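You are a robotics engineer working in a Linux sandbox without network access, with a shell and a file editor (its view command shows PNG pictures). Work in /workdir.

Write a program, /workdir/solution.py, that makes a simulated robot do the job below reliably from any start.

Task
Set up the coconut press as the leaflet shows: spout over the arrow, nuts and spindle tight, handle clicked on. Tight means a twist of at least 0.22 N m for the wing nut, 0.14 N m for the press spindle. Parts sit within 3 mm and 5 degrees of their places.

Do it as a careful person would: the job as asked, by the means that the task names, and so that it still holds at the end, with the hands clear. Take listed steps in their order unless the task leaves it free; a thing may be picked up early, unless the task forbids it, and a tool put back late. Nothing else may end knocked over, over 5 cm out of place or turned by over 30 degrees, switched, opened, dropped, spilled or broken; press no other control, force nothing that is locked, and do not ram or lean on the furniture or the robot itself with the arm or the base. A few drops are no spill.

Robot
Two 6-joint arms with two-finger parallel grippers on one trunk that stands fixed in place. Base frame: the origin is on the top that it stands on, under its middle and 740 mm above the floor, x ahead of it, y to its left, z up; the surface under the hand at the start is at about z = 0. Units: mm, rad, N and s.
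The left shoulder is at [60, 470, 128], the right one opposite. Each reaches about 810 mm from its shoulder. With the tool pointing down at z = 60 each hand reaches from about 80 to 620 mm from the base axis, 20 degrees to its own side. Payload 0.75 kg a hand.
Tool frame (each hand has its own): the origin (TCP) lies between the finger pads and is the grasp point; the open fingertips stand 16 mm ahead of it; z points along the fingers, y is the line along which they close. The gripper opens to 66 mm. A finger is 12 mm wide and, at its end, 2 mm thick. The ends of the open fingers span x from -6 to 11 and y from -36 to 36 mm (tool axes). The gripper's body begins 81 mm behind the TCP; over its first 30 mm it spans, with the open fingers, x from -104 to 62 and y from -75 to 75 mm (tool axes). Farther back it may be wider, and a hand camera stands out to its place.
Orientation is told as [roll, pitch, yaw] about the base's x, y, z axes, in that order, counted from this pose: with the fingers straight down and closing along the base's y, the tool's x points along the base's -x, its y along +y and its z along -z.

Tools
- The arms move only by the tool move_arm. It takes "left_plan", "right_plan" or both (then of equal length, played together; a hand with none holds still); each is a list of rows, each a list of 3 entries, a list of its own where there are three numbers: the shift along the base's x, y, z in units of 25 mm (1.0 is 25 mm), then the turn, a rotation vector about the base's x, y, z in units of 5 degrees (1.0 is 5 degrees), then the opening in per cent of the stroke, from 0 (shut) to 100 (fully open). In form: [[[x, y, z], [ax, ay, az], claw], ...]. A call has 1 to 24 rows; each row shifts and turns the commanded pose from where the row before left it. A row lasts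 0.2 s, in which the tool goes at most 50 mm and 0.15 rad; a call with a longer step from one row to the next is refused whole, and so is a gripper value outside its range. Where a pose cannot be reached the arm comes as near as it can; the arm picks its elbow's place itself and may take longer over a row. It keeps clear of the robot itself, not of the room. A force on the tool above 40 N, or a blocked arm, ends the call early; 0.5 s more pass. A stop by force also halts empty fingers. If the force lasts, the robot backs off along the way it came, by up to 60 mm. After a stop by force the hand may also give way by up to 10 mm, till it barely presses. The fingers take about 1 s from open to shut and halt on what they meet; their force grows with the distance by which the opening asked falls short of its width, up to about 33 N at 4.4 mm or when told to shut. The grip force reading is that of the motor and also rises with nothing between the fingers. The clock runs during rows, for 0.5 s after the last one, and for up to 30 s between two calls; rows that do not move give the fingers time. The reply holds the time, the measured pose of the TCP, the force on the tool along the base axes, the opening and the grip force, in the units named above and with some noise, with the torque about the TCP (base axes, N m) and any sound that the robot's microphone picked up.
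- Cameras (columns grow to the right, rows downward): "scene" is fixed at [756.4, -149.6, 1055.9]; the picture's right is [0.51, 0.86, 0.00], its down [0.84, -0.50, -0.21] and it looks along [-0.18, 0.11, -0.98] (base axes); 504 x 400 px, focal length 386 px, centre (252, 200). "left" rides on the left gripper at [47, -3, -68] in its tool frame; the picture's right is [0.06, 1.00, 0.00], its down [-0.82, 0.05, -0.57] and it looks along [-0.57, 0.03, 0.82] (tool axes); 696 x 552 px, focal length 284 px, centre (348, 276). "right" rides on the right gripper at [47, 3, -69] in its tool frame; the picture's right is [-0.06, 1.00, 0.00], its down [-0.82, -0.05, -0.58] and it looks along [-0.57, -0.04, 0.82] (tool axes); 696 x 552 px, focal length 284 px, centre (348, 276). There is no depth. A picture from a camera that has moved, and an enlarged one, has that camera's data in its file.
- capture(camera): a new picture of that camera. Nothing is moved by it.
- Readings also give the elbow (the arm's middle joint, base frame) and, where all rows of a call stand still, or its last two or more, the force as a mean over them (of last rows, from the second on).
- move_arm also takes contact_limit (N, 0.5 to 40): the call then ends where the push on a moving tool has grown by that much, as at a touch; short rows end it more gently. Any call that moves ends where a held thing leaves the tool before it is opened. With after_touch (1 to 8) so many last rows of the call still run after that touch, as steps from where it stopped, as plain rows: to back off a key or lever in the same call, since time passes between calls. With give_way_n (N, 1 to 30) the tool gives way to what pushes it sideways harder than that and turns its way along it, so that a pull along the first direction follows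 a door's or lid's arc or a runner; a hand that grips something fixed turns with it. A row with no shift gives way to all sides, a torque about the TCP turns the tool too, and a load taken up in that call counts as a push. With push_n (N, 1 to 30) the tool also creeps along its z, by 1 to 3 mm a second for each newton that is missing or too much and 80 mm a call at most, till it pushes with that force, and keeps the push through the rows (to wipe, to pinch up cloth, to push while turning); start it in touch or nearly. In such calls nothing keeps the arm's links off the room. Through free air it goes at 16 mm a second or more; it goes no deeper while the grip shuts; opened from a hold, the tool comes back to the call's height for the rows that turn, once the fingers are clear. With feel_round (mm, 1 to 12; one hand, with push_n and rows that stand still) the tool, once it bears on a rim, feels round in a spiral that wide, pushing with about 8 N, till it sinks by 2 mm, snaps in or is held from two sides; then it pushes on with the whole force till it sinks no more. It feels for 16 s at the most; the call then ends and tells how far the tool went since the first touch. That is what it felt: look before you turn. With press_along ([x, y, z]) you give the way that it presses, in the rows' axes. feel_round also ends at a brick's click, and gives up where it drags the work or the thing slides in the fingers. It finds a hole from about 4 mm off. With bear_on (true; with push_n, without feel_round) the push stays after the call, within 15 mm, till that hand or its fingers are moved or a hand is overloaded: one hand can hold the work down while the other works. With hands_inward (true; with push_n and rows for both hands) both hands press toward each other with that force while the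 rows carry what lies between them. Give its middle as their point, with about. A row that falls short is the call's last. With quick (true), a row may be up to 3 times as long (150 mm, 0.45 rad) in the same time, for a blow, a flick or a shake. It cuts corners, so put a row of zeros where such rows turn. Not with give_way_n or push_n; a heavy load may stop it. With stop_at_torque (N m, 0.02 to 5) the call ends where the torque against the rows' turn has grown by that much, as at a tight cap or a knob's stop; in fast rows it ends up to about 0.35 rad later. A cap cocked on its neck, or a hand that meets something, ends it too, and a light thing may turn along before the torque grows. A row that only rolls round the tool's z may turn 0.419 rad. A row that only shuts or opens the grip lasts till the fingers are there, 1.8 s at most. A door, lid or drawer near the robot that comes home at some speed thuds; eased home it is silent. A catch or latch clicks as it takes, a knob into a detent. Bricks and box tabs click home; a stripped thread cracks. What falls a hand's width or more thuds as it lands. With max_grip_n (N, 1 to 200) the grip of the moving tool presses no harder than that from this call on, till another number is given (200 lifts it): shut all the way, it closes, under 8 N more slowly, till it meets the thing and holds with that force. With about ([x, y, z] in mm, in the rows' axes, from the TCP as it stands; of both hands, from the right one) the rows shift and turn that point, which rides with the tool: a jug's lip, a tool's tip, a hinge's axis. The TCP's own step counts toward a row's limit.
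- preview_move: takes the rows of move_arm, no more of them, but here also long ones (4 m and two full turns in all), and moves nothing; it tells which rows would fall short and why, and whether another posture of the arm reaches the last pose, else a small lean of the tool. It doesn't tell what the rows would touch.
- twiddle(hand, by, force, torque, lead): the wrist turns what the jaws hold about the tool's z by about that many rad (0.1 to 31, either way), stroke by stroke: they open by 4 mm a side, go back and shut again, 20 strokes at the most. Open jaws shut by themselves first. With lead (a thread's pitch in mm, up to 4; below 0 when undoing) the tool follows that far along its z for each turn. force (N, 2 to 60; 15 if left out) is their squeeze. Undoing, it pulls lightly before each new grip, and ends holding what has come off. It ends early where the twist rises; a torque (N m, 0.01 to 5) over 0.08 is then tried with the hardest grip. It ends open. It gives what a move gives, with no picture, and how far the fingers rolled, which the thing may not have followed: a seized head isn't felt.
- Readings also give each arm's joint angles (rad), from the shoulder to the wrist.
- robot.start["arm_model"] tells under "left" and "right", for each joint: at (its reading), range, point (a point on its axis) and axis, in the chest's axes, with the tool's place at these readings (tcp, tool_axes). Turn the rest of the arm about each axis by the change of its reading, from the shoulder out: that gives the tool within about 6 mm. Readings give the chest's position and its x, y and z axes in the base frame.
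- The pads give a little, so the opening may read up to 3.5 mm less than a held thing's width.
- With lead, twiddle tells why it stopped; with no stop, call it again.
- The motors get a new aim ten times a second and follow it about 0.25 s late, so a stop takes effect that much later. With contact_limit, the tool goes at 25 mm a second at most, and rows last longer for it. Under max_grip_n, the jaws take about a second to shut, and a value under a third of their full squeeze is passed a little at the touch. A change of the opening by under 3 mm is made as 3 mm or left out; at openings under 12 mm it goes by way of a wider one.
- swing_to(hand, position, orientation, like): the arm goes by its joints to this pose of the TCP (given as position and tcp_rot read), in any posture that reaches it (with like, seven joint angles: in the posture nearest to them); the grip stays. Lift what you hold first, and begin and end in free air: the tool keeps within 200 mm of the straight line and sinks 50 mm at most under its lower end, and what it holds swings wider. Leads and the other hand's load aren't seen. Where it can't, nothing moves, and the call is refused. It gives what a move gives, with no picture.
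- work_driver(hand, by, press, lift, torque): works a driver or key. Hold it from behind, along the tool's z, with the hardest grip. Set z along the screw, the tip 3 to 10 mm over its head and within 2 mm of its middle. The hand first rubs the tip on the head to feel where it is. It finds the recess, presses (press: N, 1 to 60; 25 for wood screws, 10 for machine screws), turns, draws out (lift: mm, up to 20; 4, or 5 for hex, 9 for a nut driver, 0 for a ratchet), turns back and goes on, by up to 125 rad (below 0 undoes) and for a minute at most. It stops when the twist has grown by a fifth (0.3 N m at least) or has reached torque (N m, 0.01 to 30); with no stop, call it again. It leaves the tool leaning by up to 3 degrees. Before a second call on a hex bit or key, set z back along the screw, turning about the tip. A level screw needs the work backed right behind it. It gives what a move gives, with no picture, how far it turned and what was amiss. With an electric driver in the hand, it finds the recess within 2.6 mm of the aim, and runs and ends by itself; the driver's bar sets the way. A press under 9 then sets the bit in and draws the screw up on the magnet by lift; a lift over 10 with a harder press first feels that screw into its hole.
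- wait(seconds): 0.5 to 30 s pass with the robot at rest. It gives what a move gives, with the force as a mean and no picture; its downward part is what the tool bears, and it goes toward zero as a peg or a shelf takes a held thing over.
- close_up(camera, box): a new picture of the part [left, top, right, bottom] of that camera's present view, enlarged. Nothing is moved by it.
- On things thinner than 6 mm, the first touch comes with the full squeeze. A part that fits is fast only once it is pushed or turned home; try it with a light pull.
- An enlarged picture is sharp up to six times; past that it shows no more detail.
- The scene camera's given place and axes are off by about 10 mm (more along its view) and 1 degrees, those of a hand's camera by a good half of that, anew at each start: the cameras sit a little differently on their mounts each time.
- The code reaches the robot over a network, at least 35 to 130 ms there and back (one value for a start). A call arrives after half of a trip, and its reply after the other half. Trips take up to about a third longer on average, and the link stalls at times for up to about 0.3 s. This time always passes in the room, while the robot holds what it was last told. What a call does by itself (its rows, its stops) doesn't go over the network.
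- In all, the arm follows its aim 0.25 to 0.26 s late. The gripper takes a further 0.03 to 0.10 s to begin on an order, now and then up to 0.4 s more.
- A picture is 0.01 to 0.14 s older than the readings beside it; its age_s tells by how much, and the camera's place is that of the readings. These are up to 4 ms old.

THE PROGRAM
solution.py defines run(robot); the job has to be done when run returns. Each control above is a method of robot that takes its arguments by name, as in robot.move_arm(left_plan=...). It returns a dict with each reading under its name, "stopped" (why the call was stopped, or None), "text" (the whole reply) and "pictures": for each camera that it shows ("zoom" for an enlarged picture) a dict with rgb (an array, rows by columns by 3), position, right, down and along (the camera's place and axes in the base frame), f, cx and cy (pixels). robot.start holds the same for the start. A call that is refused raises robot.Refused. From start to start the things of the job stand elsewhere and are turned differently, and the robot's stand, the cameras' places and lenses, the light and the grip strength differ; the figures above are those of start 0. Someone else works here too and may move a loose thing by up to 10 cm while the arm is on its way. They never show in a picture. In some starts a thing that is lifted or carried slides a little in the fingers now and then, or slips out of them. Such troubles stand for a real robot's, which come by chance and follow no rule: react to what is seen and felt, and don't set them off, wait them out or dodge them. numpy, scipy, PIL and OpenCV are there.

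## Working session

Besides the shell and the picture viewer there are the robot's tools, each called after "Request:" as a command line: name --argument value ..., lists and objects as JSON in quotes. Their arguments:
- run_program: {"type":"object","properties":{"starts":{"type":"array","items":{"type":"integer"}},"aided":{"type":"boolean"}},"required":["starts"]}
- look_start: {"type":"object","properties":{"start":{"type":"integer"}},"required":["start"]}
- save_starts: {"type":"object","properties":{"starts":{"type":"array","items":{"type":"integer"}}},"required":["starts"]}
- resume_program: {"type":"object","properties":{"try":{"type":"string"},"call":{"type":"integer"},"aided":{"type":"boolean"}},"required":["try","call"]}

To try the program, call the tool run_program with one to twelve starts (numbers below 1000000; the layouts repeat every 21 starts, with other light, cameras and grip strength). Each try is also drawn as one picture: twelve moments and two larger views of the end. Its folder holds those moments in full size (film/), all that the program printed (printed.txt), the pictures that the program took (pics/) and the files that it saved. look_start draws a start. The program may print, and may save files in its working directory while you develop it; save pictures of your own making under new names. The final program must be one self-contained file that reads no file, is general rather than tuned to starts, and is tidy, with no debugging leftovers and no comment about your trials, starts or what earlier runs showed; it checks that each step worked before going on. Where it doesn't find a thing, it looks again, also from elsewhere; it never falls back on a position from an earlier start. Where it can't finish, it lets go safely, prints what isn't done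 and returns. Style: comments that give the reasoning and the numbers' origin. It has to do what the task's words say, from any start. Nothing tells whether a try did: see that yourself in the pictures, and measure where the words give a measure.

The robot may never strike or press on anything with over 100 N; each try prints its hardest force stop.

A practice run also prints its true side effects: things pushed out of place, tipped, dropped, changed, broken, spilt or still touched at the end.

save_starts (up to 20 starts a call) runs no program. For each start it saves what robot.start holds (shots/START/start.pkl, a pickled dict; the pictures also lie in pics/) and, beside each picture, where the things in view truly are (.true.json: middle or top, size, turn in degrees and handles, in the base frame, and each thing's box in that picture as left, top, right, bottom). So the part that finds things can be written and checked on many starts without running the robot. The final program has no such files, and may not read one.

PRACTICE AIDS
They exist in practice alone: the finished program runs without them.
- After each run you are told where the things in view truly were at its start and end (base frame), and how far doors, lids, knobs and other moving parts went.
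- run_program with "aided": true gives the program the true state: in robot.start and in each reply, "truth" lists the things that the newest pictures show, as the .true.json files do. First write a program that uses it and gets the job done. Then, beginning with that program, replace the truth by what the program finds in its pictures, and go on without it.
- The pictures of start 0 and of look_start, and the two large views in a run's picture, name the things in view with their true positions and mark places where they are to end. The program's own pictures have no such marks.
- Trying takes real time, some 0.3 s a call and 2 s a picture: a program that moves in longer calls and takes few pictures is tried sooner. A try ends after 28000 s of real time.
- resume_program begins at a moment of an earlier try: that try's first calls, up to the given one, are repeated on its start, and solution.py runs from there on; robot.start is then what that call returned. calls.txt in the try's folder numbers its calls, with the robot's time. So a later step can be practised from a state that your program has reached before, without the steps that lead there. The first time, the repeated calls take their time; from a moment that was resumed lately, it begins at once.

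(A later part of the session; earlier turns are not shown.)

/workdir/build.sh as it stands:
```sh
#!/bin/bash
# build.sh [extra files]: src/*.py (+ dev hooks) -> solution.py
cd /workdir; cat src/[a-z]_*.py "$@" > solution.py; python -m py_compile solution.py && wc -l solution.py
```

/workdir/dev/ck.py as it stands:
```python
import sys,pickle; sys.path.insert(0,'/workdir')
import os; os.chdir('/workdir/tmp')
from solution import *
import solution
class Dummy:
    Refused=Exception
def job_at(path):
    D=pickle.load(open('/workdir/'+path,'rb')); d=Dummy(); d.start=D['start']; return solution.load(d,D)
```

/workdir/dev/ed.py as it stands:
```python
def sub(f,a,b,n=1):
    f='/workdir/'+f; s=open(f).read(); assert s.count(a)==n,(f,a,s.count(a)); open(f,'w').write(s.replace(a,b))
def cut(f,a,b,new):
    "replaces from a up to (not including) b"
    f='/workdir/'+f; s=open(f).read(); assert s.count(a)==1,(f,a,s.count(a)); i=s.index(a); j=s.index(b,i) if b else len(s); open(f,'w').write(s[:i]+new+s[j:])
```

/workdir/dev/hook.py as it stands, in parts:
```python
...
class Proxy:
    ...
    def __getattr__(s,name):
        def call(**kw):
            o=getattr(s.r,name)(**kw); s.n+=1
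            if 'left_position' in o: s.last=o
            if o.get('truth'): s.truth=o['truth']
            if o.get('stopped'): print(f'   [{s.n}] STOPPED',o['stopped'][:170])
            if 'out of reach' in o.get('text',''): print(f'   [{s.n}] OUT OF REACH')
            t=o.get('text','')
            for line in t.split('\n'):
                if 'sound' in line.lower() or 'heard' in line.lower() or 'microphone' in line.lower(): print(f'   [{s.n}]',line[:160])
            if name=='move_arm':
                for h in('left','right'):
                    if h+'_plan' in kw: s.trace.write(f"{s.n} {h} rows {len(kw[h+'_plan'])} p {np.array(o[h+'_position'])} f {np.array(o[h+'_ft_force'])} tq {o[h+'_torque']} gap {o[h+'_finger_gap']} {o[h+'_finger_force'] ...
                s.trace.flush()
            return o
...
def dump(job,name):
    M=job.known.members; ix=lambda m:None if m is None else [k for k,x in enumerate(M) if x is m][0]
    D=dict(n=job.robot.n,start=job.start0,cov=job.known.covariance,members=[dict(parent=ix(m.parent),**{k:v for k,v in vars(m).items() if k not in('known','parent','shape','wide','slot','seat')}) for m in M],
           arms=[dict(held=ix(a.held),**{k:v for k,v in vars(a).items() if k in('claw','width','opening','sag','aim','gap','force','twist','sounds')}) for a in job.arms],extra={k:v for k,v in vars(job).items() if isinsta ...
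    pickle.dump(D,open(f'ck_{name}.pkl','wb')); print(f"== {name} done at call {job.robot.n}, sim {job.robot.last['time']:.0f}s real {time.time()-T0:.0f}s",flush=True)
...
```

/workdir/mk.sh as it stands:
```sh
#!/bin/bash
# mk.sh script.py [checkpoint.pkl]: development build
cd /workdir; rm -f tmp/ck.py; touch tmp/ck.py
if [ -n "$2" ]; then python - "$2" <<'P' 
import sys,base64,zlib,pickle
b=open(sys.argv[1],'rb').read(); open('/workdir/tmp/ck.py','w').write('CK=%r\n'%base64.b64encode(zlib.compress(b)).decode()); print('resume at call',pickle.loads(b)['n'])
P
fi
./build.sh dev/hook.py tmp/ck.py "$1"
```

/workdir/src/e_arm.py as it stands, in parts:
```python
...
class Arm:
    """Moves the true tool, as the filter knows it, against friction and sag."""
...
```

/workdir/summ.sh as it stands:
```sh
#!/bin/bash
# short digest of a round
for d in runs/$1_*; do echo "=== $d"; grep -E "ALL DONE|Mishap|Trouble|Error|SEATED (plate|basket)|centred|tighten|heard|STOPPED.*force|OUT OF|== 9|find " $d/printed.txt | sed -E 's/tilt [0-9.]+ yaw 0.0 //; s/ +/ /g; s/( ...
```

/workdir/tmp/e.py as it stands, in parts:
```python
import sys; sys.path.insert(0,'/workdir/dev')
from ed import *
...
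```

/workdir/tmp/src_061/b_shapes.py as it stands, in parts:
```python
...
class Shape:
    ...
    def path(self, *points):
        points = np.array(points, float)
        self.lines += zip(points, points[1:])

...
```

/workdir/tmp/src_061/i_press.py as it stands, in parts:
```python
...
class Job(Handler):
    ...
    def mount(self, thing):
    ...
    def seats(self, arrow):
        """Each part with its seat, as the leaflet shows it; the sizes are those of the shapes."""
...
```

Request:
run_program --starts '[48,49,50,51,52,53,54,55]' --aided true

```text
start 48: the program ran to its end; ended at 742 s after 489 calls; force stops 0; side effects: none; picture: runs/062_start48/film.png
truly, at the start (base frame, mm): coconut press base middle [509.0, 63.0, 80.0], turned 87.0 degrees; drip pan middle [613.0, -209.0, 23.0], turned 16.0 degrees; pierced basket middle [399.0, -360.0, 42.0], turned -67.0 degrees; grated coconut bundle middle [445.0, -175.0, 38.0], turned 90.0 degrees; pressing plate middle [612.0, -352.0, 28.0], turned 146.0 degrees; cross beam middle [659.0, 319.0, 41.0], turned 90.0 degrees; wing nut middle [579.0, 254.0, 40.0], turned 90.0 degrees; wing nut middle [579.0, 329.0, 40.0], turned 90.0 degrees; press spindle middle [498.0, 398.0, 49.0], turned 90.0 degrees; red press handle middle [479.0, 288.0, 37.0], turned 90.0 degrees; coconut press leaflet middle [192.0, 21.0, 133.0], turned 89.0 degrees; press parts board middle [530.0, -235.0, 5.0], turned 90.0 degrees; press parts rack middle [559.0, 339.0, 15.0], turned 90.0 degrees
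truly, at the end (base frame, mm): coconut press base middle [359.0, 25.0, 80.0], turned 90.0 degrees; drip pan middle [374.0, 25.0, 31.0], turned 90.0 degrees; pierced basket middle [359.0, 24.0, 57.0], turned -54.0 degrees; pressing plate middle [359.0, 25.0, 95.0], turned -171.0 degrees; cross beam middle [359.0, 25.0, 145.0], turned 90.0 degrees; wing nut middle [284.0, 12.0, 28.0], turned -97.0 degrees; wing nut middle [579.0, 329.0, 40.0], turned 90.0 degrees; press spindle middle [498.0, 398.0, 49.0], turned 90.0 degrees; red press handle middle [479.0, 288.0, 37.0], turned 90.0 degrees; press parts rack middle [559.0, 339.0, 15.0], turned 90.0 degrees; press parts board middle [530.0, -235.0, 5.0], turned 90.0 degrees

start 49: the program ran to its end; ended at 1151 s after 822 calls; force stops 0; side effects: none; picture: runs/062_start49/film.png
truly, at the start (base frame, mm): coconut press base middle [535.0, 72.0, 80.0], turned 89.0 degrees; drip pan middle [628.0, -186.0, 23.0], turned 34.0 degrees; pierced basket middle [479.0, -275.0, 45.0], turned -79.0 degrees; grated coconut bundle middle [454.0, -183.0, 38.0], turned 90.0 degrees; pressing plate middle [588.0, -340.0, 28.0], turned 140.0 degrees; cross beam middle [636.0, 310.0, 41.0], turned 89.0 degrees; wing nut middle [555.0, 247.0, 40.0], turned 89.0 degrees; wing nut middle [557.0, 322.0, 40.0], turned 89.0 degrees; press spindle middle [478.0, 394.0, 49.0], turned 89.0 degrees; red press handle middle [456.0, 285.0, 37.0], turned 89.0 degrees; coconut press leaflet middle [182.0, 39.0, 133.0], turned 96.0 degrees; press parts board middle [540.0, -243.0, 5.0], turned 90.0 degrees
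truly, at the end (base frame, mm): coconut press base middle [356.0, 26.0, 80.0], turned 97.0 degrees; drip pan middle [370.0, 28.0, 31.0], turned 96.0 degrees; pierced basket middle [356.0, 26.0, 57.0], turned 3.0 degrees; pressing plate middle [356.0, 26.0, 95.0], turned 119.0 degrees; cross beam middle [356.0, 26.0, 145.0], turned 97.0 degrees; wing nut middle [347.0, 97.0, 162.0], turned 22.0 degrees; wing nut middle [364.0, -46.0, 162.0], turned -61.0 degrees; press spindle middle [356.0, 26.0, 158.0], turned 7.0 degrees; red press handle middle [356.0, 26.0, 196.0], turned 98.0 degrees; press parts rack middle [537.0, 333.0, 15.0], turned 89.0 degrees; press parts board middle [540.0, -243.0, 5.0], turned 90.0 degrees

start 50: the program ran to its end; ended at 1099 s after 709 calls; force stops 0; side effects: none; picture: runs/062_start50/film.png
truly, at the start (base frame, mm): coconut press base middle [500.0, 50.0, 80.0], turned 90.0 degrees; drip pan middle [649.0, -197.0, 23.0], turned 74.0 degrees; pierced basket middle [417.0, -351.0, 45.0], turned 168.0 degrees; grated coconut bundle middle [633.0, -21.0, 28.0], turned 126.0 degrees; pressing plate middle [579.0, -349.0, 28.0], turned -84.0 degrees; cross beam middle [641.0, 335.0, 41.0], turned 99.0 degrees; wing nut middle [572.0, 259.0, 40.0], turned 99.0 degrees; wing nut middle [560.0, 333.0, 40.0], turned 99.0 degrees; press spindle middle [470.0, 390.0, 49.0], turned 99.0 degrees; red press handle middle [467.0, 278.0, 37.0], turned 99.0 degrees; coconut press leaflet middle [173.0, 88.0, 133.0], turned 87.0 degrees; press parts board middle [532.0, -239.0, 5.0], turned 91.0 degrees
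truly, at the end (base frame, mm): coconut press base middle [343.0, 26.0, 80.0], turned 88.0 degrees; drip pan middle [358.0, 26.0, 31.0], turned 88.0 degrees; pierced basket middle [343.0, 26.0, 57.0], turned -89.0 degrees; grated coconut bundle middle [342.0, 26.0, 50.0], turned 94.0 degrees; pressing plate middle [343.0, 28.0, 95.0], turned -41.0 degrees; cross beam middle [343.0, 25.0, 145.0], turned 88.0 degrees; wing nut middle [346.0, 98.0, 162.0], turned 36.0 degrees; wing nut middle [341.0, -46.0, 162.0], turned 9.0 degrees; press spindle middle [343.0, 25.0, 158.0], turned -3.0 degrees; red press handle middle [343.0, 25.0, 196.0], turned 87.0 degrees; press parts rack middle [539.0, 340.0, 15.0], turned 99.0 degrees; press parts board middle [532.0, -239.0, 5.0], turned 91.0 degrees

start 51: the program ran to its end; ended at 1301 s after 850 calls; force stops 0; side effects: none; picture: runs/062_start51/film.png
truly, at the start (base frame, mm): coconut press base middle [506.0, 76.0, 80.0], turned 88.0 degrees; drip pan middle [653.0, -348.0, 23.0], turned 16.0 degrees; pierced basket middle [518.0, -332.0, 45.0], turned -175.0 degrees; grated coconut bundle middle [563.0, -150.0, 38.0], turned 39.0 degrees; pressing plate middle [368.0, -304.0, 24.0], turned -102.0 degrees; cross beam middle [646.0, 321.0, 41.0], turned 93.0 degrees; wing nut middle [570.0, 251.0, 40.0], turned 93.0 degrees; wing nut middle [566.0, 326.0, 40.0], turned 93.0 degrees; press spindle middle [482.0, 392.0, 49.0], turned 93.0 degrees; red press handle middle [468.0, 281.0, 37.0], turned 93.0 degrees; coconut press leaflet middle [186.0, 83.0, 133.0], turned 91.0 degrees; press parts board middle [537.0, -251.0, 5.0], turned 88.0 degrees
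truly, at the end (base frame, mm): coconut press base middle [357.0, 36.0, 80.0], turned 91.0 degrees; drip pan middle [371.0, 37.0, 31.0], turned 92.0 degrees; pierced basket middle [357.0, 36.0, 57.0], turned -133.0 degrees; grated coconut bundle middle [358.0, 35.0, 50.0], turned 71.0 degrees; pressing plate middle [357.0, 37.0, 95.0], turned 139.0 degrees; cross beam middle [356.0, 36.0, 145.0], turned 91.0 degrees; wing nut middle [358.0, -36.0, 162.0], turned 19.0 degrees; wing nut middle [356.0, 108.0, 162.0], turned 19.0 degrees; press spindle middle [356.0, 36.0, 158.0], turned 17.0 degrees; red press handle middle [356.0, 36.0, 196.0], turned 107.0 degrees; press parts rack middle [545.0, 335.0, 15.0], turned 93.0 degrees; press parts board middle [537.0, -251.0, 5.0], turned 88.0 degrees

start 52: the program ran to its end; ended at 1353 s after 846 calls; force stops 0; side effects: none; picture: runs/062_start52/film.png
truly, at the start (base frame, mm): coconut press base middle [524.0, 72.0, 80.0], turned 104.0 degrees; drip pan middle [613.0, -196.0, 23.0], turned -92.0 degrees; pierced basket middle [363.0, -362.0, 40.0], turned -90.0 degrees; grated coconut bundle middle [498.0, -329.0, 38.0], turned -78.0 degrees; pressing plate middle [622.0, -323.0, 28.0], turned 4.0 degrees; cross beam middle [654.0, 337.0, 41.0], turned 92.0 degrees; wing nut middle [577.0, 270.0, 40.0], turned 92.0 degrees; wing nut middle [574.0, 344.0, 40.0], turned 92.0 degrees; press spindle middle [491.0, 412.0, 49.0], turned 92.0 degrees; red press handle middle [475.0, 301.0, 37.0], turned 92.0 degrees; coconut press leaflet middle [196.0, 71.0, 133.0], turned 96.0 degrees; press parts board middle [530.0, -235.0, 5.0], turned 90.0 degrees; press parts rack middle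 [553.0, 354.0, 15.0], turned 92.0 degrees
truly, at the end (base frame, mm): coconut press base middle [372.0, 34.0, 80.0], turned 95.0 degrees; drip pan middle [387.0, 35.0, 31.0], turned 95.0 degrees; pierced basket middle [373.0, 34.0, 57.0], turned -116.0 degrees; pressing plate middle [373.0, 34.0, 95.0], turned 56.0 degrees; cross beam middle [372.0, 35.0, 145.0], turned 94.0 degrees; wing nut middle [366.0, 106.0, 162.0], turned 20.0 degrees; wing nut middle [379.0, -37.0, 162.0], turned 6.0 degrees; press spindle middle [372.0, 35.0, 158.0], turned 50.0 degrees; red press handle middle [372.0, 35.0, 196.0], turned 140.0 degrees; press parts rack middle [553.0, 354.0, 15.0], turned 92.0 degrees; press parts board middle [530.0, -235.0, 5.0], turned 90.0 degrees

start 53: the program ran to its end; ended at 1291 s after 853 calls; force stops 0; side effects: none; picture: runs/062_start53/film.png
truly, at the start (base frame, mm): coconut press base middle [505.0, 75.0, 80.0], turned 92.0 degrees; drip pan middle [591.0, -173.0, 23.0], turned -99.0 degrees; pierced basket middle [409.0, -368.0, 43.0], turned -63.0 degrees; grated coconut bundle middle [640.0, 36.0, 28.0], turned 32.0 degrees; pressing plate middle [597.0, -340.0, 28.0], turned -153.0 degrees; cross beam middle [640.0, 310.0, 41.0], turned 88.0 degrees; wing nut middle [558.0, 248.0, 40.0], turned 88.0 degrees; wing nut middle [561.0, 323.0, 40.0], turned 88.0 degrees; press spindle middle [484.0, 396.0, 49.0], turned 88.0 degrees; red press handle middle [459.0, 287.0, 37.0], turned 88.0 degrees; coconut press leaflet middle [193.0, 74.0, 133.0], turned 89.0 degrees; press parts rack middle [541.0, 334.0, 15.0], turned 88.0 degrees; press parts board middle [530.0, -235.0, 5.0], turned 90.0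 degrees
truly, at the end (base frame, mm): coconut press base middle [362.0, 26.0, 80.0], turned 89.0 degrees; drip pan middle [377.0, 27.0, 31.0], turned 89.0 degrees; pierced basket middle [362.0, 26.0, 57.0], turned 73.0 degrees; grated coconut bundle middle [362.0, 27.0, 50.0], turned -46.0 degrees; pressing plate middle [362.0, 26.0, 95.0], turned -108.0 degrees; cross beam middle [362.0, 26.0, 145.0], turned 88.0 degrees; wing nut middle [360.0, -46.0, 162.0], turned -2.0 degrees; wing nut middle [363.0, 98.0, 162.0], turned 29.0 degrees; press spindle middle [362.0, 26.0, 158.0], turned 58.0 degrees; red press handle middle [362.0, 26.0, 196.0], turned 147.0 degrees; press parts rack middle [541.0, 334.0, 15.0], turned 88.0 degrees; press parts board middle [530.0, -235.0, 5.0], turned 90.0 degrees

start 54: the program ran to its end; ended at 1128 s after 755 calls; force stops 0; side effects: none; picture: runs/062_start54/film.png
truly, at the start (base frame, mm): coconut press base middle [527.0, 70.0, 80.0], turned 97.0 degrees; drip pan middle [573.0, -202.0, 23.0], turned 175.0 degrees; pierced basket middle [480.0, -328.0, 45.0], turned 89.0 degrees; grated coconut bundle middle [384.0, -326.0, 28.0], turned 16.0 degrees; pressing plate middle [573.0, -356.0, 28.0], turned 102.0 degrees; cross beam middle [653.0, 313.0, 41.0], turned 85.0 degrees; wing nut middle [567.0, 256.0, 40.0], turned 85.0 degrees; wing nut middle [574.0, 331.0, 40.0], turned 85.0 degrees; press spindle middle [501.0, 408.0, 49.0], turned 85.0 degrees; red press handle middle [471.0, 300.0, 37.0], turned 85.0 degrees; coconut press leaflet middle [178.0, 47.0, 133.0], turned 86.0 degrees; press parts board middle [566.0, -259.0, 5.0], turned 89.0 degrees; press parts rack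 middle [555.0, 342.0, 15.0], turned 85.0 degrees
truly, at the end (base frame, mm): coconut press base middle [344.0, 29.0, 80.0], turned 87.0 degrees; drip pan middle [358.0, 28.0, 31.0], turned 87.0 degrees; pierced basket middle [345.0, 29.0, 57.0], turned 161.0 degrees; pressing plate middle [345.0, 28.0, 95.0], turned 159.0 degrees; cross beam middle [345.0, 29.0, 145.0], turned 87.0 degrees; wing nut middle [349.0, 101.0, 162.0], turned 36.0 degrees; wing nut middle [340.0, -43.0, 162.0], turned 13.0 degrees; press spindle middle [345.0, 29.0, 158.0], turned 59.0 degrees; red press handle middle [345.0, 29.0, 196.0], turned 148.0 degrees; press parts rack middle [555.0, 342.0, 15.0], turned 85.0 degrees; press parts board middle [566.0, -259.0, 5.0], turned 89.0 degrees

start 55: the program ran to its end; ended at 1348 s after 914 calls; force stops 0; side effects: none; picture: runs/062_start55/film.png
truly, at the start (base frame, mm): coconut press base middle [511.0, 76.0, 80.0], turned 93.0 degrees; drip pan middle [635.0, -149.0, 23.0], turned -87.0 degrees; pierced basket middle [367.0, -299.0, 41.0], turned 63.0 degrees; grated coconut bundle middle [462.0, -194.0, 38.0], turned 88.0 degrees; pressing plate middle [569.0, -347.0, 28.0], turned -14.0 degrees; cross beam middle [659.0, 330.0, 41.0], turned 88.0 degrees; wing nut middle [577.0, 267.0, 40.0], turned 88.0 degrees; wing nut middle [580.0, 342.0, 40.0], turned 88.0 degrees; press spindle middle [502.0, 414.0, 49.0], turned 88.0 degrees; red press handle middle [479.0, 305.0, 37.0], turned 88.0 degrees; coconut press leaflet middle [182.0, 47.0, 133.0], turned 94.0 degrees; press parts board middle [545.0, -257.0, 5.0], turned 88.0 degrees; press parts rack middle [560.0, 353.0, 15.0], turned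 88.0 degrees
truly, at the end (base frame, mm): coconut press base middle [355.0, 34.0, 80.0], turned 91.0 degrees; drip pan middle [370.0, 35.0, 31.0], turned 91.0 degrees; pierced basket middle [355.0, 34.0, 57.0], turned 155.0 degrees; grated coconut bundle middle [355.0, 34.0, 50.0], turned 144.0 degrees; pressing plate middle [356.0, 34.0, 95.0], turned 28.0 degrees; cross beam middle [355.0, 35.0, 145.0], turned 91.0 degrees; wing nut middle [357.0, -38.0, 162.0], turned 4.0 degrees; wing nut middle [353.0, 106.0, 162.0], turned 17.0 degrees; press spindle middle [355.0, 35.0, 158.0], turned 60.0 degrees; red press handle middle [355.0, 35.0, 196.0], turned 149.0 degrees; press parts rack middle [560.0, 353.0, 15.0], turned 88.0 degrees; press parts board middle [545.0, -257.0, 5.0], turned 88.0 degrees
```

```bash
cd /workdir && ./summ.sh 062
```

```text
=== runs/062_start48
 [170] SEATED basket off 1.3 h -0.2 xy [0.4 1.3] TRUE rel [-1. 0. 57.] yaw -144.0 tilt 0
 centred off 1.5 h 0.1 xy [-1.2 0.8] TRUE rel [-1. -2. 50.] yaw -17.0 tilt 0
 [325] SEATED plate off 0.3 h -0.1 xy [ 0.4 -0.1] TRUE rel [ 0. 0. 95.] yaw -261.0 tilt 0
 [424] heard: thud
Mishap: the fingers missed the wing nut.
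Mishap: the wing nut is not where it was put.
[450] find wing nut
Mishap: the fallen wing nut is out of reach.
Mishap: the fallen wing nut is out of reach.
Mishap: the fallen wing nut is out of reach.
 raise Trouble(last)
<run_path>.Trouble: the fallen wing nut is out of reach
=== runs/062_start49
 [160] SEATED basket off 0.5 h -0.1 xy [ 0.1 -0.2] TRUE rel [ 0. 0. 57.] yaw -94.0 tilt 0
 centred off 0.6 h -0.0 xy [-0.2 0.6] TRUE rel [-3. -1. 50.] yaw -15.0 tilt 0
 [303] SEATED plate off 0.3 h -0.0 xy [ 0. -0.5] TRUE rel [ 0. 0. 95.] yaw 22.0 tilt 0
 [467] tighten drag 0.09: .. 0.35/24.5 0.35/24.6 0.46/24.6 -> True lean 0
 [596] tighten drag 0.08: .. 0.12/24.2 0.40/24.8 0.49/24.8 -> True lean 1
 [760] tighten drag 0.08: .. 0.34/9.5 0.29/9.5 0.35/9.5 -> True lean 1
 [815] heard: snap
== 9handle done at call 817, sim 1140s real 1335s
ALL DONE
=== runs/062_start50
Mishap: the pan is not where it was.
[92] find pan
 [161] SEATED basket off 0.4 h 0.0 xy [-0. 0.6] TRUE rel [ 0. 0. 57.] yaw -177.0 tilt 0
 centred off 0.9 h 0.0 xy [0.7 0.7] TRUE rel [ 0. 1. 50.] yaw 5.0 tilt 0
 [254] SEATED plate off 1.6 h 0.4 xy [ 1.6 -0.2] TRUE rel [ 0. 2. 95.] yaw -129.0 tilt 0
 [384] tighten drag 0.09: 0.05/23.7 0.07/23.7 0.06/23.7 0.09/23.7 0.07/24.1 0.11/24.1 0.07/24.1 0.25/24.8 [396] STOPPED stopped in row 1 (right hand):
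 [499] tighten drag 0.10: .. 0.39/24.4 0.43/24.4 0.50/24.4 -> True lean 1
 [650] tighten drag 0.09: .. 0.33/9.6 0.35/9.6 0.51/9.6 -> True lean 0
 [702] heard: snap
== 9handle done at call 704, sim 1088s real 1342s
ALL DONE
=== runs/062_start51
Mishap: the basket is not where it was.
[156] find basket
 [200] SEATED basket off 0.1 h -0.3 xy [-0.1 0. ] TRUE rel [ 0. 0. 57.] yaw -224.0 tilt 0
 centred off 1.2 h 0.1 xy [-1.1 -0.5] TRUE rel [ 1. -1. 50.] yaw -20.0 tilt 0
 [332] SEATED plate off 0.5 h 0.1 xy [ 0.4 -0.5] TRUE rel [ 0. 1. 95.] yaw 48.0 tilt 0
 [489] tighten drag 0.08: .. 0.29/24.1 0.37/24.1 0.42/24.1 -> True lean 1
 [613] tighten drag 0.09: .. 0.10/24.1 0.40/24.1 0.45/24.5 -> True lean 0
 [771] tighten drag 0.08: [782] STOPPED stopped in row 1 (left hand): the held thing left the tool; the commanded pose is now the measured one
 [843] heard: snap
== 9handle done at call 845, sim 1290s real 1492s
ALL DONE
=== runs/062_start52
Mishap: the basket is not where it was.
[167] find basket
 [238] SEATED basket off 0.9 h -0.2 xy [-0.5 -0.6] TRUE rel [ 1. 0. 57.] yaw -211.0 tilt 0
 centred off 1.2 h 0.0 xy [-1.2 0.1] TRUE rel [ 1. 0. 50.] yaw -91.0 tilt 0
 [349] SEATED plate off 1.2 h 0.0 xy [ 0.1 -1.2] TRUE rel [ 1. 0. 95.] yaw -39.0 tilt 0
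 [504] tighten drag 0.09: .. 0.34/24.8 0.37/24.8 0.44/24.8 -> True lean 0
 [626] tighten drag 0.09: .. 0.34/24.5 0.42/24.5 0.49/24.5 -> True lean 0
 [783] tighten drag 0.06: .. 0.31/9.5 0.30/9.5 0.47/9.8 -> True lean 1
 [840] heard: snap
== 9handle done at call 842, sim 1345s real 1742s
ALL DONE
=== runs/062_start53
 [214] SEATED basket off 0.7 h -1.1 xy [ 0.7 -0.3] TRUE rel [ 0. 0. 57.] yaw -16.0 tilt 0
 centred off 0.9 h 0.1 xy [0.6 0.7] TRUE rel [ 0. 1. 50.] yaw -135.0 tilt 0
 [354] SEATED plate off 0.5 h -0.4 xy [ 0.6 -0.1] TRUE rel [ 0. 0. 95.] yaw -197.0 tilt 0
 [500] tighten drag 0.10: .. 0.07/24.5 0.30/24.5 0.58/24.5 -> True lean 0
 [634] tighten drag 0.09: .. 0.11/24.1 0.37/24.8 0.50/24.8 -> True lean 0
 [787] tighten drag 0.08: .. 0.31/9.4 0.32/9.4 0.44/9.7 -> True lean 2
 [847] heard: snap
== 9handle done at call 849, sim 1282s real 1536s
ALL DONE
=== runs/062_start54
 [170] SEATED basket off 1.1 h -0.6 xy [ 0.2 -0.8] TRUE rel [ 1. 0. 57.] yaw 74.0 tilt 0
 centred off 0.6 h 0.1 xy [0.4 0.4] TRUE rel [ 0. 1. 50.] yaw -4.0 tilt 0
 [258] SEATED plate off 0.9 h -1.0 xy [-0.2 -0.6] TRUE rel [ 1. -1. 95.] yaw 72.0 tilt 0
 [410] tighten drag 0.09: .. 0.31/24.8 0.39/25.2 0.44/25.2 -> True lean 0
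 [523] tighten drag 0.08: .. 0.27/24.1 0.33/24.5 0.46/24.8 -> True lean 0
 [686] tighten drag 0.08: .. 0.29/30.4 0.32/30.4 0.37/30.4 -> True lean 1
 [749] heard: snap
== 9handle done at call 751, sim 1120s real 1365s
ALL DONE
=== runs/062_start55
Mishap: the right arm was stopped in row 5 (right hand): the held thing left the tool; the commanded pose is now the measured one.
[103] find pan
 [230] SEATED basket off 1.4 h -0.1 xy [-1.5 0.1] TRUE rel [ 0. -2. 57.] yaw 64.0 tilt 0
 centred off 1.1 h 0.1 xy [-1. 0.3] TRUE rel [ 0. -1. 50.] yaw 54.0 tilt 0
 [363] SEATED plate off 1.1 h -0.0 xy [ 0.1 -1.3] TRUE rel [ 1. 0. 95.] yaw -63.0 tilt 0
 [534] tighten drag 0.08: .. 0.13/24.1 0.38/24.4 0.47/24.4 -> True lean 1
 [650] tighten drag 0.07: .. 0.08/24.1 0.38/24.8 0.44/24.8 -> True lean 0
 [839] tighten drag 0.08: .. 0.32/9.6 0.32/9.6 0.49/9.6 -> True lean 0
 [908] heard: snap
== 9handle done at call 910, sim 1340s real 1592s
ALL DONE
```

```bash
cd /workdir && sed -n '/== 5beam/,/find wing/p' runs/062_start48/printed.txt | cut -c1-220; awk '$1>=395 && $1<=440' runs/062_start48/trace.txt | cut -c1-150
```

```text
== 5beam done at call 364, sim 537s real 565s
[364] take wing nut left lean 25/0 at [577.3 253.3  29. ]
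   gap 36.8 33.2
   [381] left sees base 0.43 n12 NO moved [-0.  0.  0.] [-0.  -0.5  0.4] err [-2.9 -0.7  0. ] yaw -0.3 tilt 0.0/0
   [381] l tilt 0.6 yaw 0.0 off 2.7 h 23.5 xy [-0.6 -2.7] f [4.2, -6.7, 1.1]
   [384] left sees base 0.00 n4 NO moved [0. 0. 0.] [0. 0. 0.] err [-2.9 -0.8  0. ] yaw -0.3 tilt 0.0/0
   [384] l tilt 0.4 yaw 0.0 off 0.6 h 13.4 xy [0.  0.6] f [1.1, -3.3, 0.5]
   [393] left sees base 0.00 n0 NO moved [0. 0. 0.] [0. 0. 0.] err [-2.9 -0.8  0. ] yaw -0.3 tilt 0.0/0
   [393] l tilt 0.5 yaw 0.0 off 0.6 h 7.7 xy [ 0.1 -0.5] f [3.1, -5.3, 1.1]
   [396] left sees base 0.00 n0 NO moved [0. 0. 0.] [0. 0. 0.] err [-2.9 -0.8  0. ] yaw -0.3 tilt 0.0/0
   [396] SEATED wing nut tilt 0.6 yaw 0.0 off 0.5 h 7.8 xy [ 0.1 -0.4] TRUE rel [  0. -72. 170.] yaw -59.0 tilt 0
   [403] SEATED wing nut tilt 0.3 yaw 0.0 off 0.4 h 7.2 xy [ 0.1 -0.3] TRUE rel [  0. -72. 170.] yaw -59.0 tilt 0
   [415] right sees wing nut 0.81 n239 moved [ 0.9 -3.9  9.5] [-2.1 -1.   1.7] err [-3.4 -2.3 -1.2] yaw -1.0 tilt 3.5/5
   [415] right sees base 0.66 n175 moved [-0.1  0.2 -0. ] [-1.7  0.2 -1.2] err [-3.  -0.8  0. ] yaw -0.3 tilt 0.0/0
   [415] SEATED wing nut tilt 3.8 yaw 0.0 off 3.0 h 8.3 xy [ 2.  -0.9] TRUE rel [  1. -69. 171.] yaw -212.0 tilt 5
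   [424] heard: thud
Mishap: the fingers missed the wing nut.
[430] recover
   [443] right sees wing nut 0.17 n245 NO moved [-1.2 -0.4  0.6] [ 0.3 -0.1 -0.4] err [ 73.  -57.2 141.7] yaw 55.3 tilt 3.8/34
   [443] right sees wing nut 0.18 n262 NO moved [-1.7 -0.9  0.5] [ 0.3 -0.3 -0.4] err [ 73.  -57.2 141.7] yaw 55.3 tilt 3.8/34
Mishap: the wing nut is not where it was put.
[443] recover
[450] find wing nut
395 left rows 5 p [351.9 -21.2 226.9] f [ 0.1 -0.2 -1.7] tq [-0.03, -0.04, 0.0] gap 51.8 0.2
397 left rows 20 p [299.9 497.2 266.3] f [ 2.  -0.7  1.7] tq [0.03, 0.01, 0.07] gap 51.8 0.1
398 left rows 1 p [303.1 495.2 257.4] f [-1.7 -0.7 -0.2] tq [0.06, 0.03, -0.04] gap 51.8 0.1
399 right rows 1 p [ 304.8 -498.7  256. ] f [ 0.3 -1.2  0.5] tq [0.04, 0.0, -0.01] gap 46.9 0.1
400 right rows 21 p [349.8 -48.7 207.4] f [-3.8 -5.5 -3. ] tq [-0.05, -0.03, -0.03] gap 46.9 0.1
401 right rows 1 p [358.3 -50.3 202.9] f [0.5 1.2 1.1] tq [-0.04, 0.03, 0.02] gap 46.9 0.0
404 right rows 3 p [357.6 -43.  180. ] f [3.9 6.3 0.6] tq [-0.07, -0.01, 0.02] gap 46.9 0.1
405 right rows 1 p [359.4 -45.6 183.1] f [4.6 6.4 1.4] tq [-0.01, 0.04, 0.04] gap 46.9 0.0
406 right rows 1 p [357.5 -48.2 179.4] f [ 1.4  1.7 -0.1] tq [0.04, -0.02, -0.06] gap 46.9 0.0
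407 right rows 1 p [357.8 -47.7 185. ] f [-0.7 -1.7 -2. ] tq [-0.02, -0.03, 0.02] gap 46.9 0.0
408 right rows 1 p [359.4 -47.5 178.9] f [2.9 5.  0.5] tq [-0.01, 0.08, 0.02] gap 46.9 0.2
409 right rows 1 p [356.9 -48.5 179.5] f [-0.8 -1.2 -2.7] tq [0.05, -0.03, 0.0] gap 46.9 0.2
410 right rows 1 p [358.4 -47.9 183. ] f [-0.6 -1.5 -1.3] tq [-0.02, 0.07, -0.01] gap 46.9 0.1
411 right rows 1 p [358.9 -46.8 186.2] f [1.5 1.8 0.2] tq [-0.04, -0.01, -0.04] gap 36.8 32.8
412 right rows 1 p [358.5 -48.  187.8] f [-3.9 -5.5 -2.6] tq [0.02, -0.03, 0.01] gap 36.8 32.9
413 right rows 11 p [358.4 -46.4 186.7] f [1.8 3.3 0.5] tq [-0.03, 0.04, 0.02] gap 36.8 32.9
414 right rows 9 p [357.9 -47.9 187.5] f [-2.6 -5.3 -1.3] tq [0.01, -0.04, -0.05] gap 46.8 0.0
416 right rows 1 p [359.2 -43.6 184.8] f [-2.3 -3.7 -1.7] tq [-0.04, -0.01, -0.04] gap 46.8 0.1
417 right rows 1 p [359.1 -45.7 183.6] f [-1.9 -3.1 -2.1] tq [0.06, -0.03, 0.07] gap 46.8 0.1
418 right rows 1 p [359.2 -45.7 183.6] f [1.7 0.2 0.7] tq [-0.04, 0.0, -0.01] gap 37.0 32.8
419 right rows 1 p [359.3 -45.6 183.6] f [2.7 3.3 6.2] tq [-0.08, 0.05, -0.01] gap 37.0 32.1
420 right rows 13 p [357.7 -46.2 183.3] f [-2.2 -2.7 -0.9] tq [0.04, -0.07, 0.03] gap 36.6 31.4
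421 right rows 9 p [357.4 -45.8 182.7] f [0.5 1.3 1. ] tq [-0.02, 0.0, -0.03] gap 46.6 0.1
422 right rows 1 p [358.2 -44.7 182.2] f [-0.5 -0.3 -0.3] tq [-0.08, -0.01, -0.03] gap 46.6 0.1
423 right rows 1 p [360.2 -43.8 182.1] f [1.8 2.5 0.8] tq [0.0, 0.07, 0.0] gap 46.6 0.1
424 right rows 1 p [358.4 -46.5 184. ] f [-1.4 -2.4 -1.3] tq [0.01, 0.01, -0.04] gap 46.6 0.0
425 right rows 1 p [359.9 -43.9 184.1] f [1.6 2.4 1.4] tq [-0.03, 0.0, 0.0] gap 46.6 0.0
426 right rows 1 p [359.6 -44.4 180.1] f [3.4 5.6 2.1] tq [-0.01, -0.02, 0.0] gap 46.6 0.0
427 right rows 1 p [359.4 -44.6 184.1] f [-0.4 -0.9 -0.8] tq [-0.07, -0.01, 0.03] gap 46.6 0.1
428 right rows 1 p [360.1 -43.9 180.3] f [3.  4.2 1.4] tq [0.03, -0.06, -0.04] gap 46.6 0.1
429 right rows 1 p [359.  -45.3 182.8] f [-1.7 -3.1 -2.2] tq [0.05, -0.03, 0.03] gap 46.6 0.1
430 right rows 1 p [359.3 -45.4 185.6] f [-0.2 -0.8  0.2] tq [-0.02, -0.01, 0.01] gap 29.5 0.0
433 right rows 1 p [359.5 -44.7 185.3] f [3.1 4.1 2.1] tq [-0.07, 0.0, -0.01] gap 41.5 0.0
434 right rows 4 p [354.8 -51.1 230.9] f [-4.  -6.5 -3. ] tq [0.03, -0.05, -0.03] gap 41.5 0.0
435 right rows 24 p [ 329.  -477.8  277.9] f [ 2.6 -0.9  0.5] tq [-0.04, 0.01, 0.03] gap 41.5 0.1
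436 right rows 2 p [ 303.9 -497.2  269.2] f [2.5 0.5 2.9] tq [0.02, 0.05, 0.08] gap 41.5 0.0
437 right rows 1 p [ 305.8 -498.7  259. ] f [-0.2  0.   0.6] tq [0.02, 0.06, 0.05] gap 41.5 0.0
438 right rows 1 p [ 306.2 -498.7  257.3] f [ 0.2  0.2 -0.1] tq [-0.01, -0.05, -0.01] gap 46.6 0.0
439 right rows 24 p [381.5 -82.1 218. ] f [-5.1 -4.3 -2.3] tq [-0.05, -0.01, -0.05] gap 46.6 0.1
440 right rows 2 p [357.  -44.2 204.6] f [-3.8 -5.9 -3. ] tq [0.05, -0.02, -0.03] gap 46.6 0.0
```

```bash
cd /workdir && grep -A6 "384\] tighten" runs/062_start50/printed.txt | cut -c1-420;  grep -B3 -A6 "771\] tighten" runs/062_start51/printed.txt | cut -c1-620; grep -B12 -A6 "686\] tighten" runs/062_start54/printed.txt | cut -c1-420
```

```text
   [384] tighten drag 0.09: 0.05/23.7 0.07/23.7 0.06/23.7 0.09/23.7 0.07/24.1 0.11/24.1 0.07/24.1 0.25/24.8   [396] STOPPED stopped in row 1 (right hand): the held thing left the tool; the commanded pose is now the measured one
 -0.04/24.1 0.03/24.1 0.16/24.8   [400] STOPPED stopped in row 1 (right hand): the held thing left the tool; the commanded pose is now the measured one
 -0.05/24.1 0.19/24.4 0.28/24.8 0.41/25.2 0.68/25.2 -> True lean 0
   [408] SEATED wing nut tilt 0.5 yaw 0.0 off 0.3 h 0.3 xy [-0.3 -0.1] TRUE rel [ -2. -72. 162.] yaw -80.0 tilt 0
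== 6nut done at call 409, sim 666s real 792s
[409] take wing nut left lean 5/0 at [574.1 258.6  29. ]
   gap 36.6 32.7
   [768] STOPPED stopped in row 4 (left hand): the torque grew by the amount asked; the commanded pose is now the measured one
   stroke False q5 -0.03 twist -0.12 gap 30.9
   [771] SEATED spindle tilt 0.6 yaw 0.0 off 0.5 h -0.7 xy [ 0.5 -0.8] TRUE rel [ -1.   0. 158.] yaw -59.0 tilt 0
   [771] tighten drag 0.08:   [782] STOPPED stopped in row 1 (left hand): the held thing left the tool; the commanded pose is now the measured one
 0.07/9.5 0.26/9.5 0.29/9.5 0.28/9.5 0.31/9.5 0.30/9.5 0.60/9.5 -> True lean 0
   [792] SEATED spindle tilt 0.1 yaw 0.0 off 0.2 h -1.0 xy [ 0.  -0.3] TRUE rel [ -1.   0. 158.] yaw -74.0 tilt 0
== 8spindle done at call 793, sim 1226s real 1413s
[793] take handle left lean 15/0 at [473.1 270.8  29. ]
   [797] left sees handle 0.86 n206 moved [ 0.1  0.3 -0.1] [-1.3  0.5 -1.2] err [ 5.5 -9.1 -0.6] yaw -0.3 tilt 0.2/0
   gap 22.8 31.9
   [564] l tilt 0.2 yaw 0.0 off 0.5 h 48.2 xy [-0.3  0.3] f [1.8, -1.6, -0.7]
   [581] l tilt 0.5 yaw 0.0 off 0.2 h 11.1 xy [0.4 0.3] f [-1.3, 1.7, -2.0]
   [584] SEATED spindle tilt 0.1 yaw 0.0 off 0.3 h 11.3 xy [0.3 0.2] TRUE rel [  1.   0. 170.] yaw -30.0 tilt 0
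   [588] SEATED spindle tilt 0.1 yaw 0.0 off 0.3 h 11.3 xy [0.1 0.3] TRUE rel [  1.   0. 170.] yaw -30.0 tilt 0
   [595] SEATED spindle tilt 0.2 yaw 0.0 off 0.3 h 10.6 xy [-0.   0.4] TRUE rel [  1.   0. 169.] yaw -98.0 tilt 0
   [622] SEATED spindle tilt 0.5 yaw 0.0 off 0.2 h 8.0 xy [-0.1  0.6] TRUE rel [  1.   0. 167.] yaw -9.0 tilt 0
   [644] SEATED spindle tilt 0.6 yaw 0.0 off 0.3 h 5.0 xy [-0.1  0.7] TRUE rel [  1.   0. 164.] yaw -10.0 tilt 0
   [659] SEATED spindle tilt 0.6 yaw 0.0 off 0.3 h 2.0 xy [-0.1  0.8] TRUE rel [  1.   0. 161.] yaw -10.0 tilt 0
   [679] SEATED spindle tilt 0.7 yaw 0.0 off 0.3 h -1.1 xy [-0.1  0.8] TRUE rel [  1.   0. 158.] yaw -12.0 tilt 0
   [683] STOPPED stopped in row 2 (left hand): the torque grew by the amount asked; the commanded pose is now the measured one
   stroke False q5 -0.68 twist -0.04 gap 31.1
   [686] SEATED spindle tilt 0.7 yaw 0.0 off 0.3 h -1.1 xy [-0.1  0.8] TRUE rel [  1.   0. 158.] yaw -15.0 tilt 0
   [686] tighten drag 0.08: 0.24/30.4 0.26/30.4 0.29/30.4 0.32/30.4 0.37/30.4 -> True lean 1
   [704] SEATED spindle tilt 0.6 yaw 0.0 off 0.4 h -1.0 xy [0.  0.9] TRUE rel [  1.   0. 158.] yaw -28.0 tilt 0
== 8spindle done at call 705, sim 1056s real 1290s
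[705] take handle left lean 15/0 at [471.7 296.5  29. ]
   gap 22.8 33.5
   [720] left sees spindle 0.48 n26 NO moved [0.  0.  0.1] [-0.1 -0.6  0.1] err [-0.1 -2.2 -0.4] yaw -0.1 tilt 0.7/0
   [720] l tilt 0.6 yaw 0.4 off 3.4 h 27.4 xy [ 2.5 -2.1] f [3.2, -6.5, 2.2]
```

```bash
cd /workdir && cat >> dev/hook.py <<'E'
JLOG=[]
_tr=Arm.take_reply
def take_reply(a,reply):
    _tr(a,reply)
    if hasattr(a,'aim') and hasattr(a.robot,'n'):
        JLOG.append(dict(n=a.robot.n,side=a.side,kind=a.robot.kind,aim=a.aim.copy(),q=a.links.q.copy(),sag=a.sag.copy(),f=reply[a.side+'_ft_force'],t=reply[a.side+'_torque'],held=a.held and a.held.name,gap=a.gap,stopped=a.stopped,time=reply['time']))
        if len(JLOG)%10==0: pickle.dump(JLOG,open('jlog.pkl','wb'))
Arm.take_reply=take_reply
E
python - <<'E'
import sys; sys.path.insert(0,'/workdir/dev')
from ed import *
sub('dev/hook.py',"o=getattr(s.r,name)(**kw); s.n+=1","o=getattr(s.r,name)(**kw); s.n+=1; s.kind=(name,len(kw.get('left_plan') or kw.get('right_plan') or ()),'push_n' in kw)")
E
cat > dev/r20.py <<'E'
VERBOSE=False
def script(j):
    job=j
    for k,(thing,seat) in enumerate(job.seats(job.arrow)):
        if k<job.done or k>=7: continue
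        job.mount(thing); job.done=k+1; dump(job,f"{k+1}{thing.name.split()[-1]}")
E
./mk.sh dev/r20.py runs/062_start48/ck_5beam.pkl
```

```text
resume at call 364
2288 solution.py
```

Request:
resume_program --try "062_start48" --call 364 --aided true

```text
start 48: the program ran to its end; ended at 913 s after 244 calls; force stops 0; side effects: none; picture: runs/063_start48/film.png
truly, at the start (base frame, mm): coconut press base middle [509.0, 63.0, 80.0], turned 87.0 degrees; drip pan middle [613.0, -209.0, 23.0], turned 16.0 degrees; pierced basket middle [399.0, -360.0, 42.0], turned -67.0 degrees; grated coconut bundle middle [445.0, -175.0, 38.0], turned 90.0 degrees; pressing plate middle [612.0, -352.0, 28.0], turned 146.0 degrees; cross beam middle [659.0, 319.0, 41.0], turned 90.0 degrees; wing nut middle [579.0, 254.0, 40.0], turned 90.0 degrees; wing nut middle [579.0, 329.0, 40.0], turned 90.0 degrees; press spindle middle [498.0, 398.0, 49.0], turned 90.0 degrees; red press handle middle [479.0, 288.0, 37.0], turned 90.0 degrees; coconut press leaflet middle [192.0, 21.0, 133.0], turned 89.0 degrees; press parts board middle [530.0, -235.0, 5.0], turned 90.0 degrees; press parts rack middle [559.0, 339.0, 15.0], turned 90.0 degrees
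truly, at the end (base frame, mm): coconut press base middle [359.0, 25.0, 80.0], turned 90.0 degrees; drip pan middle [374.0, 25.0, 31.0], turned 90.0 degrees; pierced basket middle [358.0, 25.0, 57.0], turned -54.0 degrees; grated coconut bundle middle [358.0, 24.0, 50.0], turned 74.0 degrees; pressing plate middle [359.0, 25.0, 95.0], turned -171.0 degrees; cross beam middle [359.0, 26.0, 145.0], turned 90.0 degrees; wing nut middle [359.0, -47.0, 162.0], turned 16.0 degrees; wing nut middle [359.0, 97.0, 162.0], turned 30.0 degrees; press spindle middle [498.0, 398.0, 49.0], turned 90.0 degrees; red press handle middle [479.0, 288.0, 37.0], turned 90.0 degrees; coconut press leaflet middle [191.0, 21.0, 133.0], turned 89.0 degrees; press parts rack middle [559.0, 339.0, 15.0], turned 90.0 degrees; press parts board middle [530.0, -235.0, 5.0], turned 90.0 degrees
```

```bash
cd /workdir && cut -c1-200 runs/063_start48/printed.txt | grep -v "sees base" | head -40; ls runs/062_start48/o04[5-9]*
```

```text
[364] take wing nut left lean 25/0 at [577.3 253.3  29. ]
   gap 36.8 32.7
   [387] l tilt 0.5 yaw 0.0 off 2.0 h 24.3 xy [-0.8 -2. ] f [4.2, -7.0, 1.6]
   [390] l tilt 0.2 yaw 0.0 off 0.4 h 13.8 xy [ 0.3 -0.2] f [2.8, -4.5, 1.9]
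   [397] l tilt 0.4 yaw 0.0 off 0.3 h 7.6 xy [ 0.  -0.3] f [0.6, 1.0, -1.6]
   [400] SEATED wing nut tilt 0.6 yaw 0.0 off 0.4 h 7.6 xy [-0.  -0.3] TRUE rel [  0. -72. 170.] yaw -61.0 tilt 0
   [407] SEATED wing nut tilt 0.2 yaw 0.0 off 0.3 h 7.9 xy [-0.  -0.3] TRUE rel [  0. -72. 170.] yaw -61.0 tilt 0
   [414] SEATED wing nut tilt 0.2 yaw 0.0 off 0.2 h 7.0 xy [ 0.  -0.2] TRUE rel [  0. -72. 169.] yaw -213.0 tilt 0
   [430] SEATED wing nut tilt 0.2 yaw 0.0 off 0.2 h 5.1 xy [ 0.1 -0.2] TRUE rel [  0. -72. 167.] yaw -32.0 tilt 0
   [448] SEATED wing nut tilt 0.2 yaw 0.0 off 0.2 h 2.5 xy [ 0.1 -0.2] TRUE rel [  0. -72. 165.] yaw -32.0 tilt 0
   [464] SEATED wing nut tilt 0.3 yaw 0.0 off 0.3 h 0.2 xy [ 0.1 -0.2] TRUE rel [  0. -72. 162.] yaw -33.0 tilt 0
   [470] STOPPED stopped in row 3 (right hand): the torque grew by the amount asked; the commanded pose is now the measured one
   stroke False q5 -0.98 twist 0.04 gap 36.8
   [473] SEATED wing nut tilt 0.6 yaw 0.0 off 0.2 h 0.1 xy [ 0.2 -0.1] TRUE rel [  0. -72. 162.] yaw -66.0 tilt 0
   [473] tighten drag 0.08: 0.01/23.8 0.05/23.8 0.03/23.8 0.06/23.8 0.02/23.8 0.03/23.8 0.17/24.3 0.32/24.4 0.42/24.4 0.50/24.6 -> True lean 1
   [491] SEATED wing nut tilt 0.2 yaw 0.0 off 0.1 h 0.3 xy [-0.  -0.1] TRUE rel [  0. -72. 162.] yaw -74.0 tilt 0
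== 6nut done at call 492, sim 730s real 647s
[492] take wing nut left lean 0/0 at [577.  328.2  29. ]
   gap 36.8 33.4
   [510] l tilt 0.5 yaw 0.0 off 1.6 h 25.8 xy [-1.5 -0.7] f [3.5, -4.9, 1.1]
   [514] l tilt 0.5 yaw 0.0 off 0.5 h 13.2 xy [-0.1 -0.4] f [-1.2, 1.3, -0.3]
   [523] left sees wing nut 0.82 n210 moved [-0.4 -0.1 -0.4] [-0.  -1.7 -1.5] err [-2.9 -0.8  0.7] yaw 0.4 tilt 0.1/0
   [523] l tilt 0.1 yaw 0.0 off 0.5 h 8.5 xy [0.3 0.3] f [0.5, -1.4, 4.1]
   [526] SEATED wing nut tilt 0.2 yaw 0.0 off 0.1 h 7.7 xy [0.1 0.1] TRUE rel [  0.  72. 170.] yaw -46.0 tilt 0
   [531] SEATED wing nut tilt 0.1 yaw 0.0 off 0.1 h 7.7 xy [0.1 0. ] TRUE rel [  0.  72. 170.] yaw -46.0 tilt 0
   [538] SEATED wing nut tilt 0.2 yaw 0.0 off 0.2 h 7.2 xy [0.2 0. ] TRUE rel [  0.  72. 169.] yaw -141.0 tilt 0
   [554] SEATED wing nut tilt 0.4 yaw 0.0 off 0.2 h 5.2 xy [ 0.3 -0. ] TRUE rel [  0.  72. 167.] yaw 40.0 tilt 0
   [570] SEATED wing nut tilt 0.5 yaw 0.0 off 0.2 h 2.7 xy [ 0.2 -0. ] TRUE rel [  0.  72. 165.] yaw 39.0 tilt 0
   [586] SEATED wing nut tilt 0.6 yaw 0.0 off 0.2 h 0.3 xy [ 0.3 -0. ] TRUE rel [  0.  72. 162.] yaw 39.0 tilt 0
   [588] STOPPED stopped in row 9 (left hand): the torque grew by the amount asked; the commanded pose is now the measured one
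   stroke False q5 0.11 twist 0.00 gap 36.8
   [591] SEATED wing nut tilt 0.4 yaw 0.0 off 0.1 h 0.1 xy [ 0.1 -0.1] TRUE rel [  0.  72. 162.] yaw -59.0 tilt 0
   [591] tighten drag 0.07: 0.04/23.8 0.06/23.8 0.05/23.8 0.06/23.8 0.05/23.8 0.07/23.8 0.08/23.8 0.50/24.4 -> True lean 0
   [607] SEATED wing nut tilt 0.1 yaw 0.0 off 0.2 h 0.4 xy [0.2 0.1] TRUE rel [  0.  72. 162.] yaw -60.0 tilt 0
== 7nut done at call 608, sim 913s real 888s
                                                                                                                                                                                                        
runs/062_start48/o0473.jpg
runs/062_start48/o0480.jpg
```

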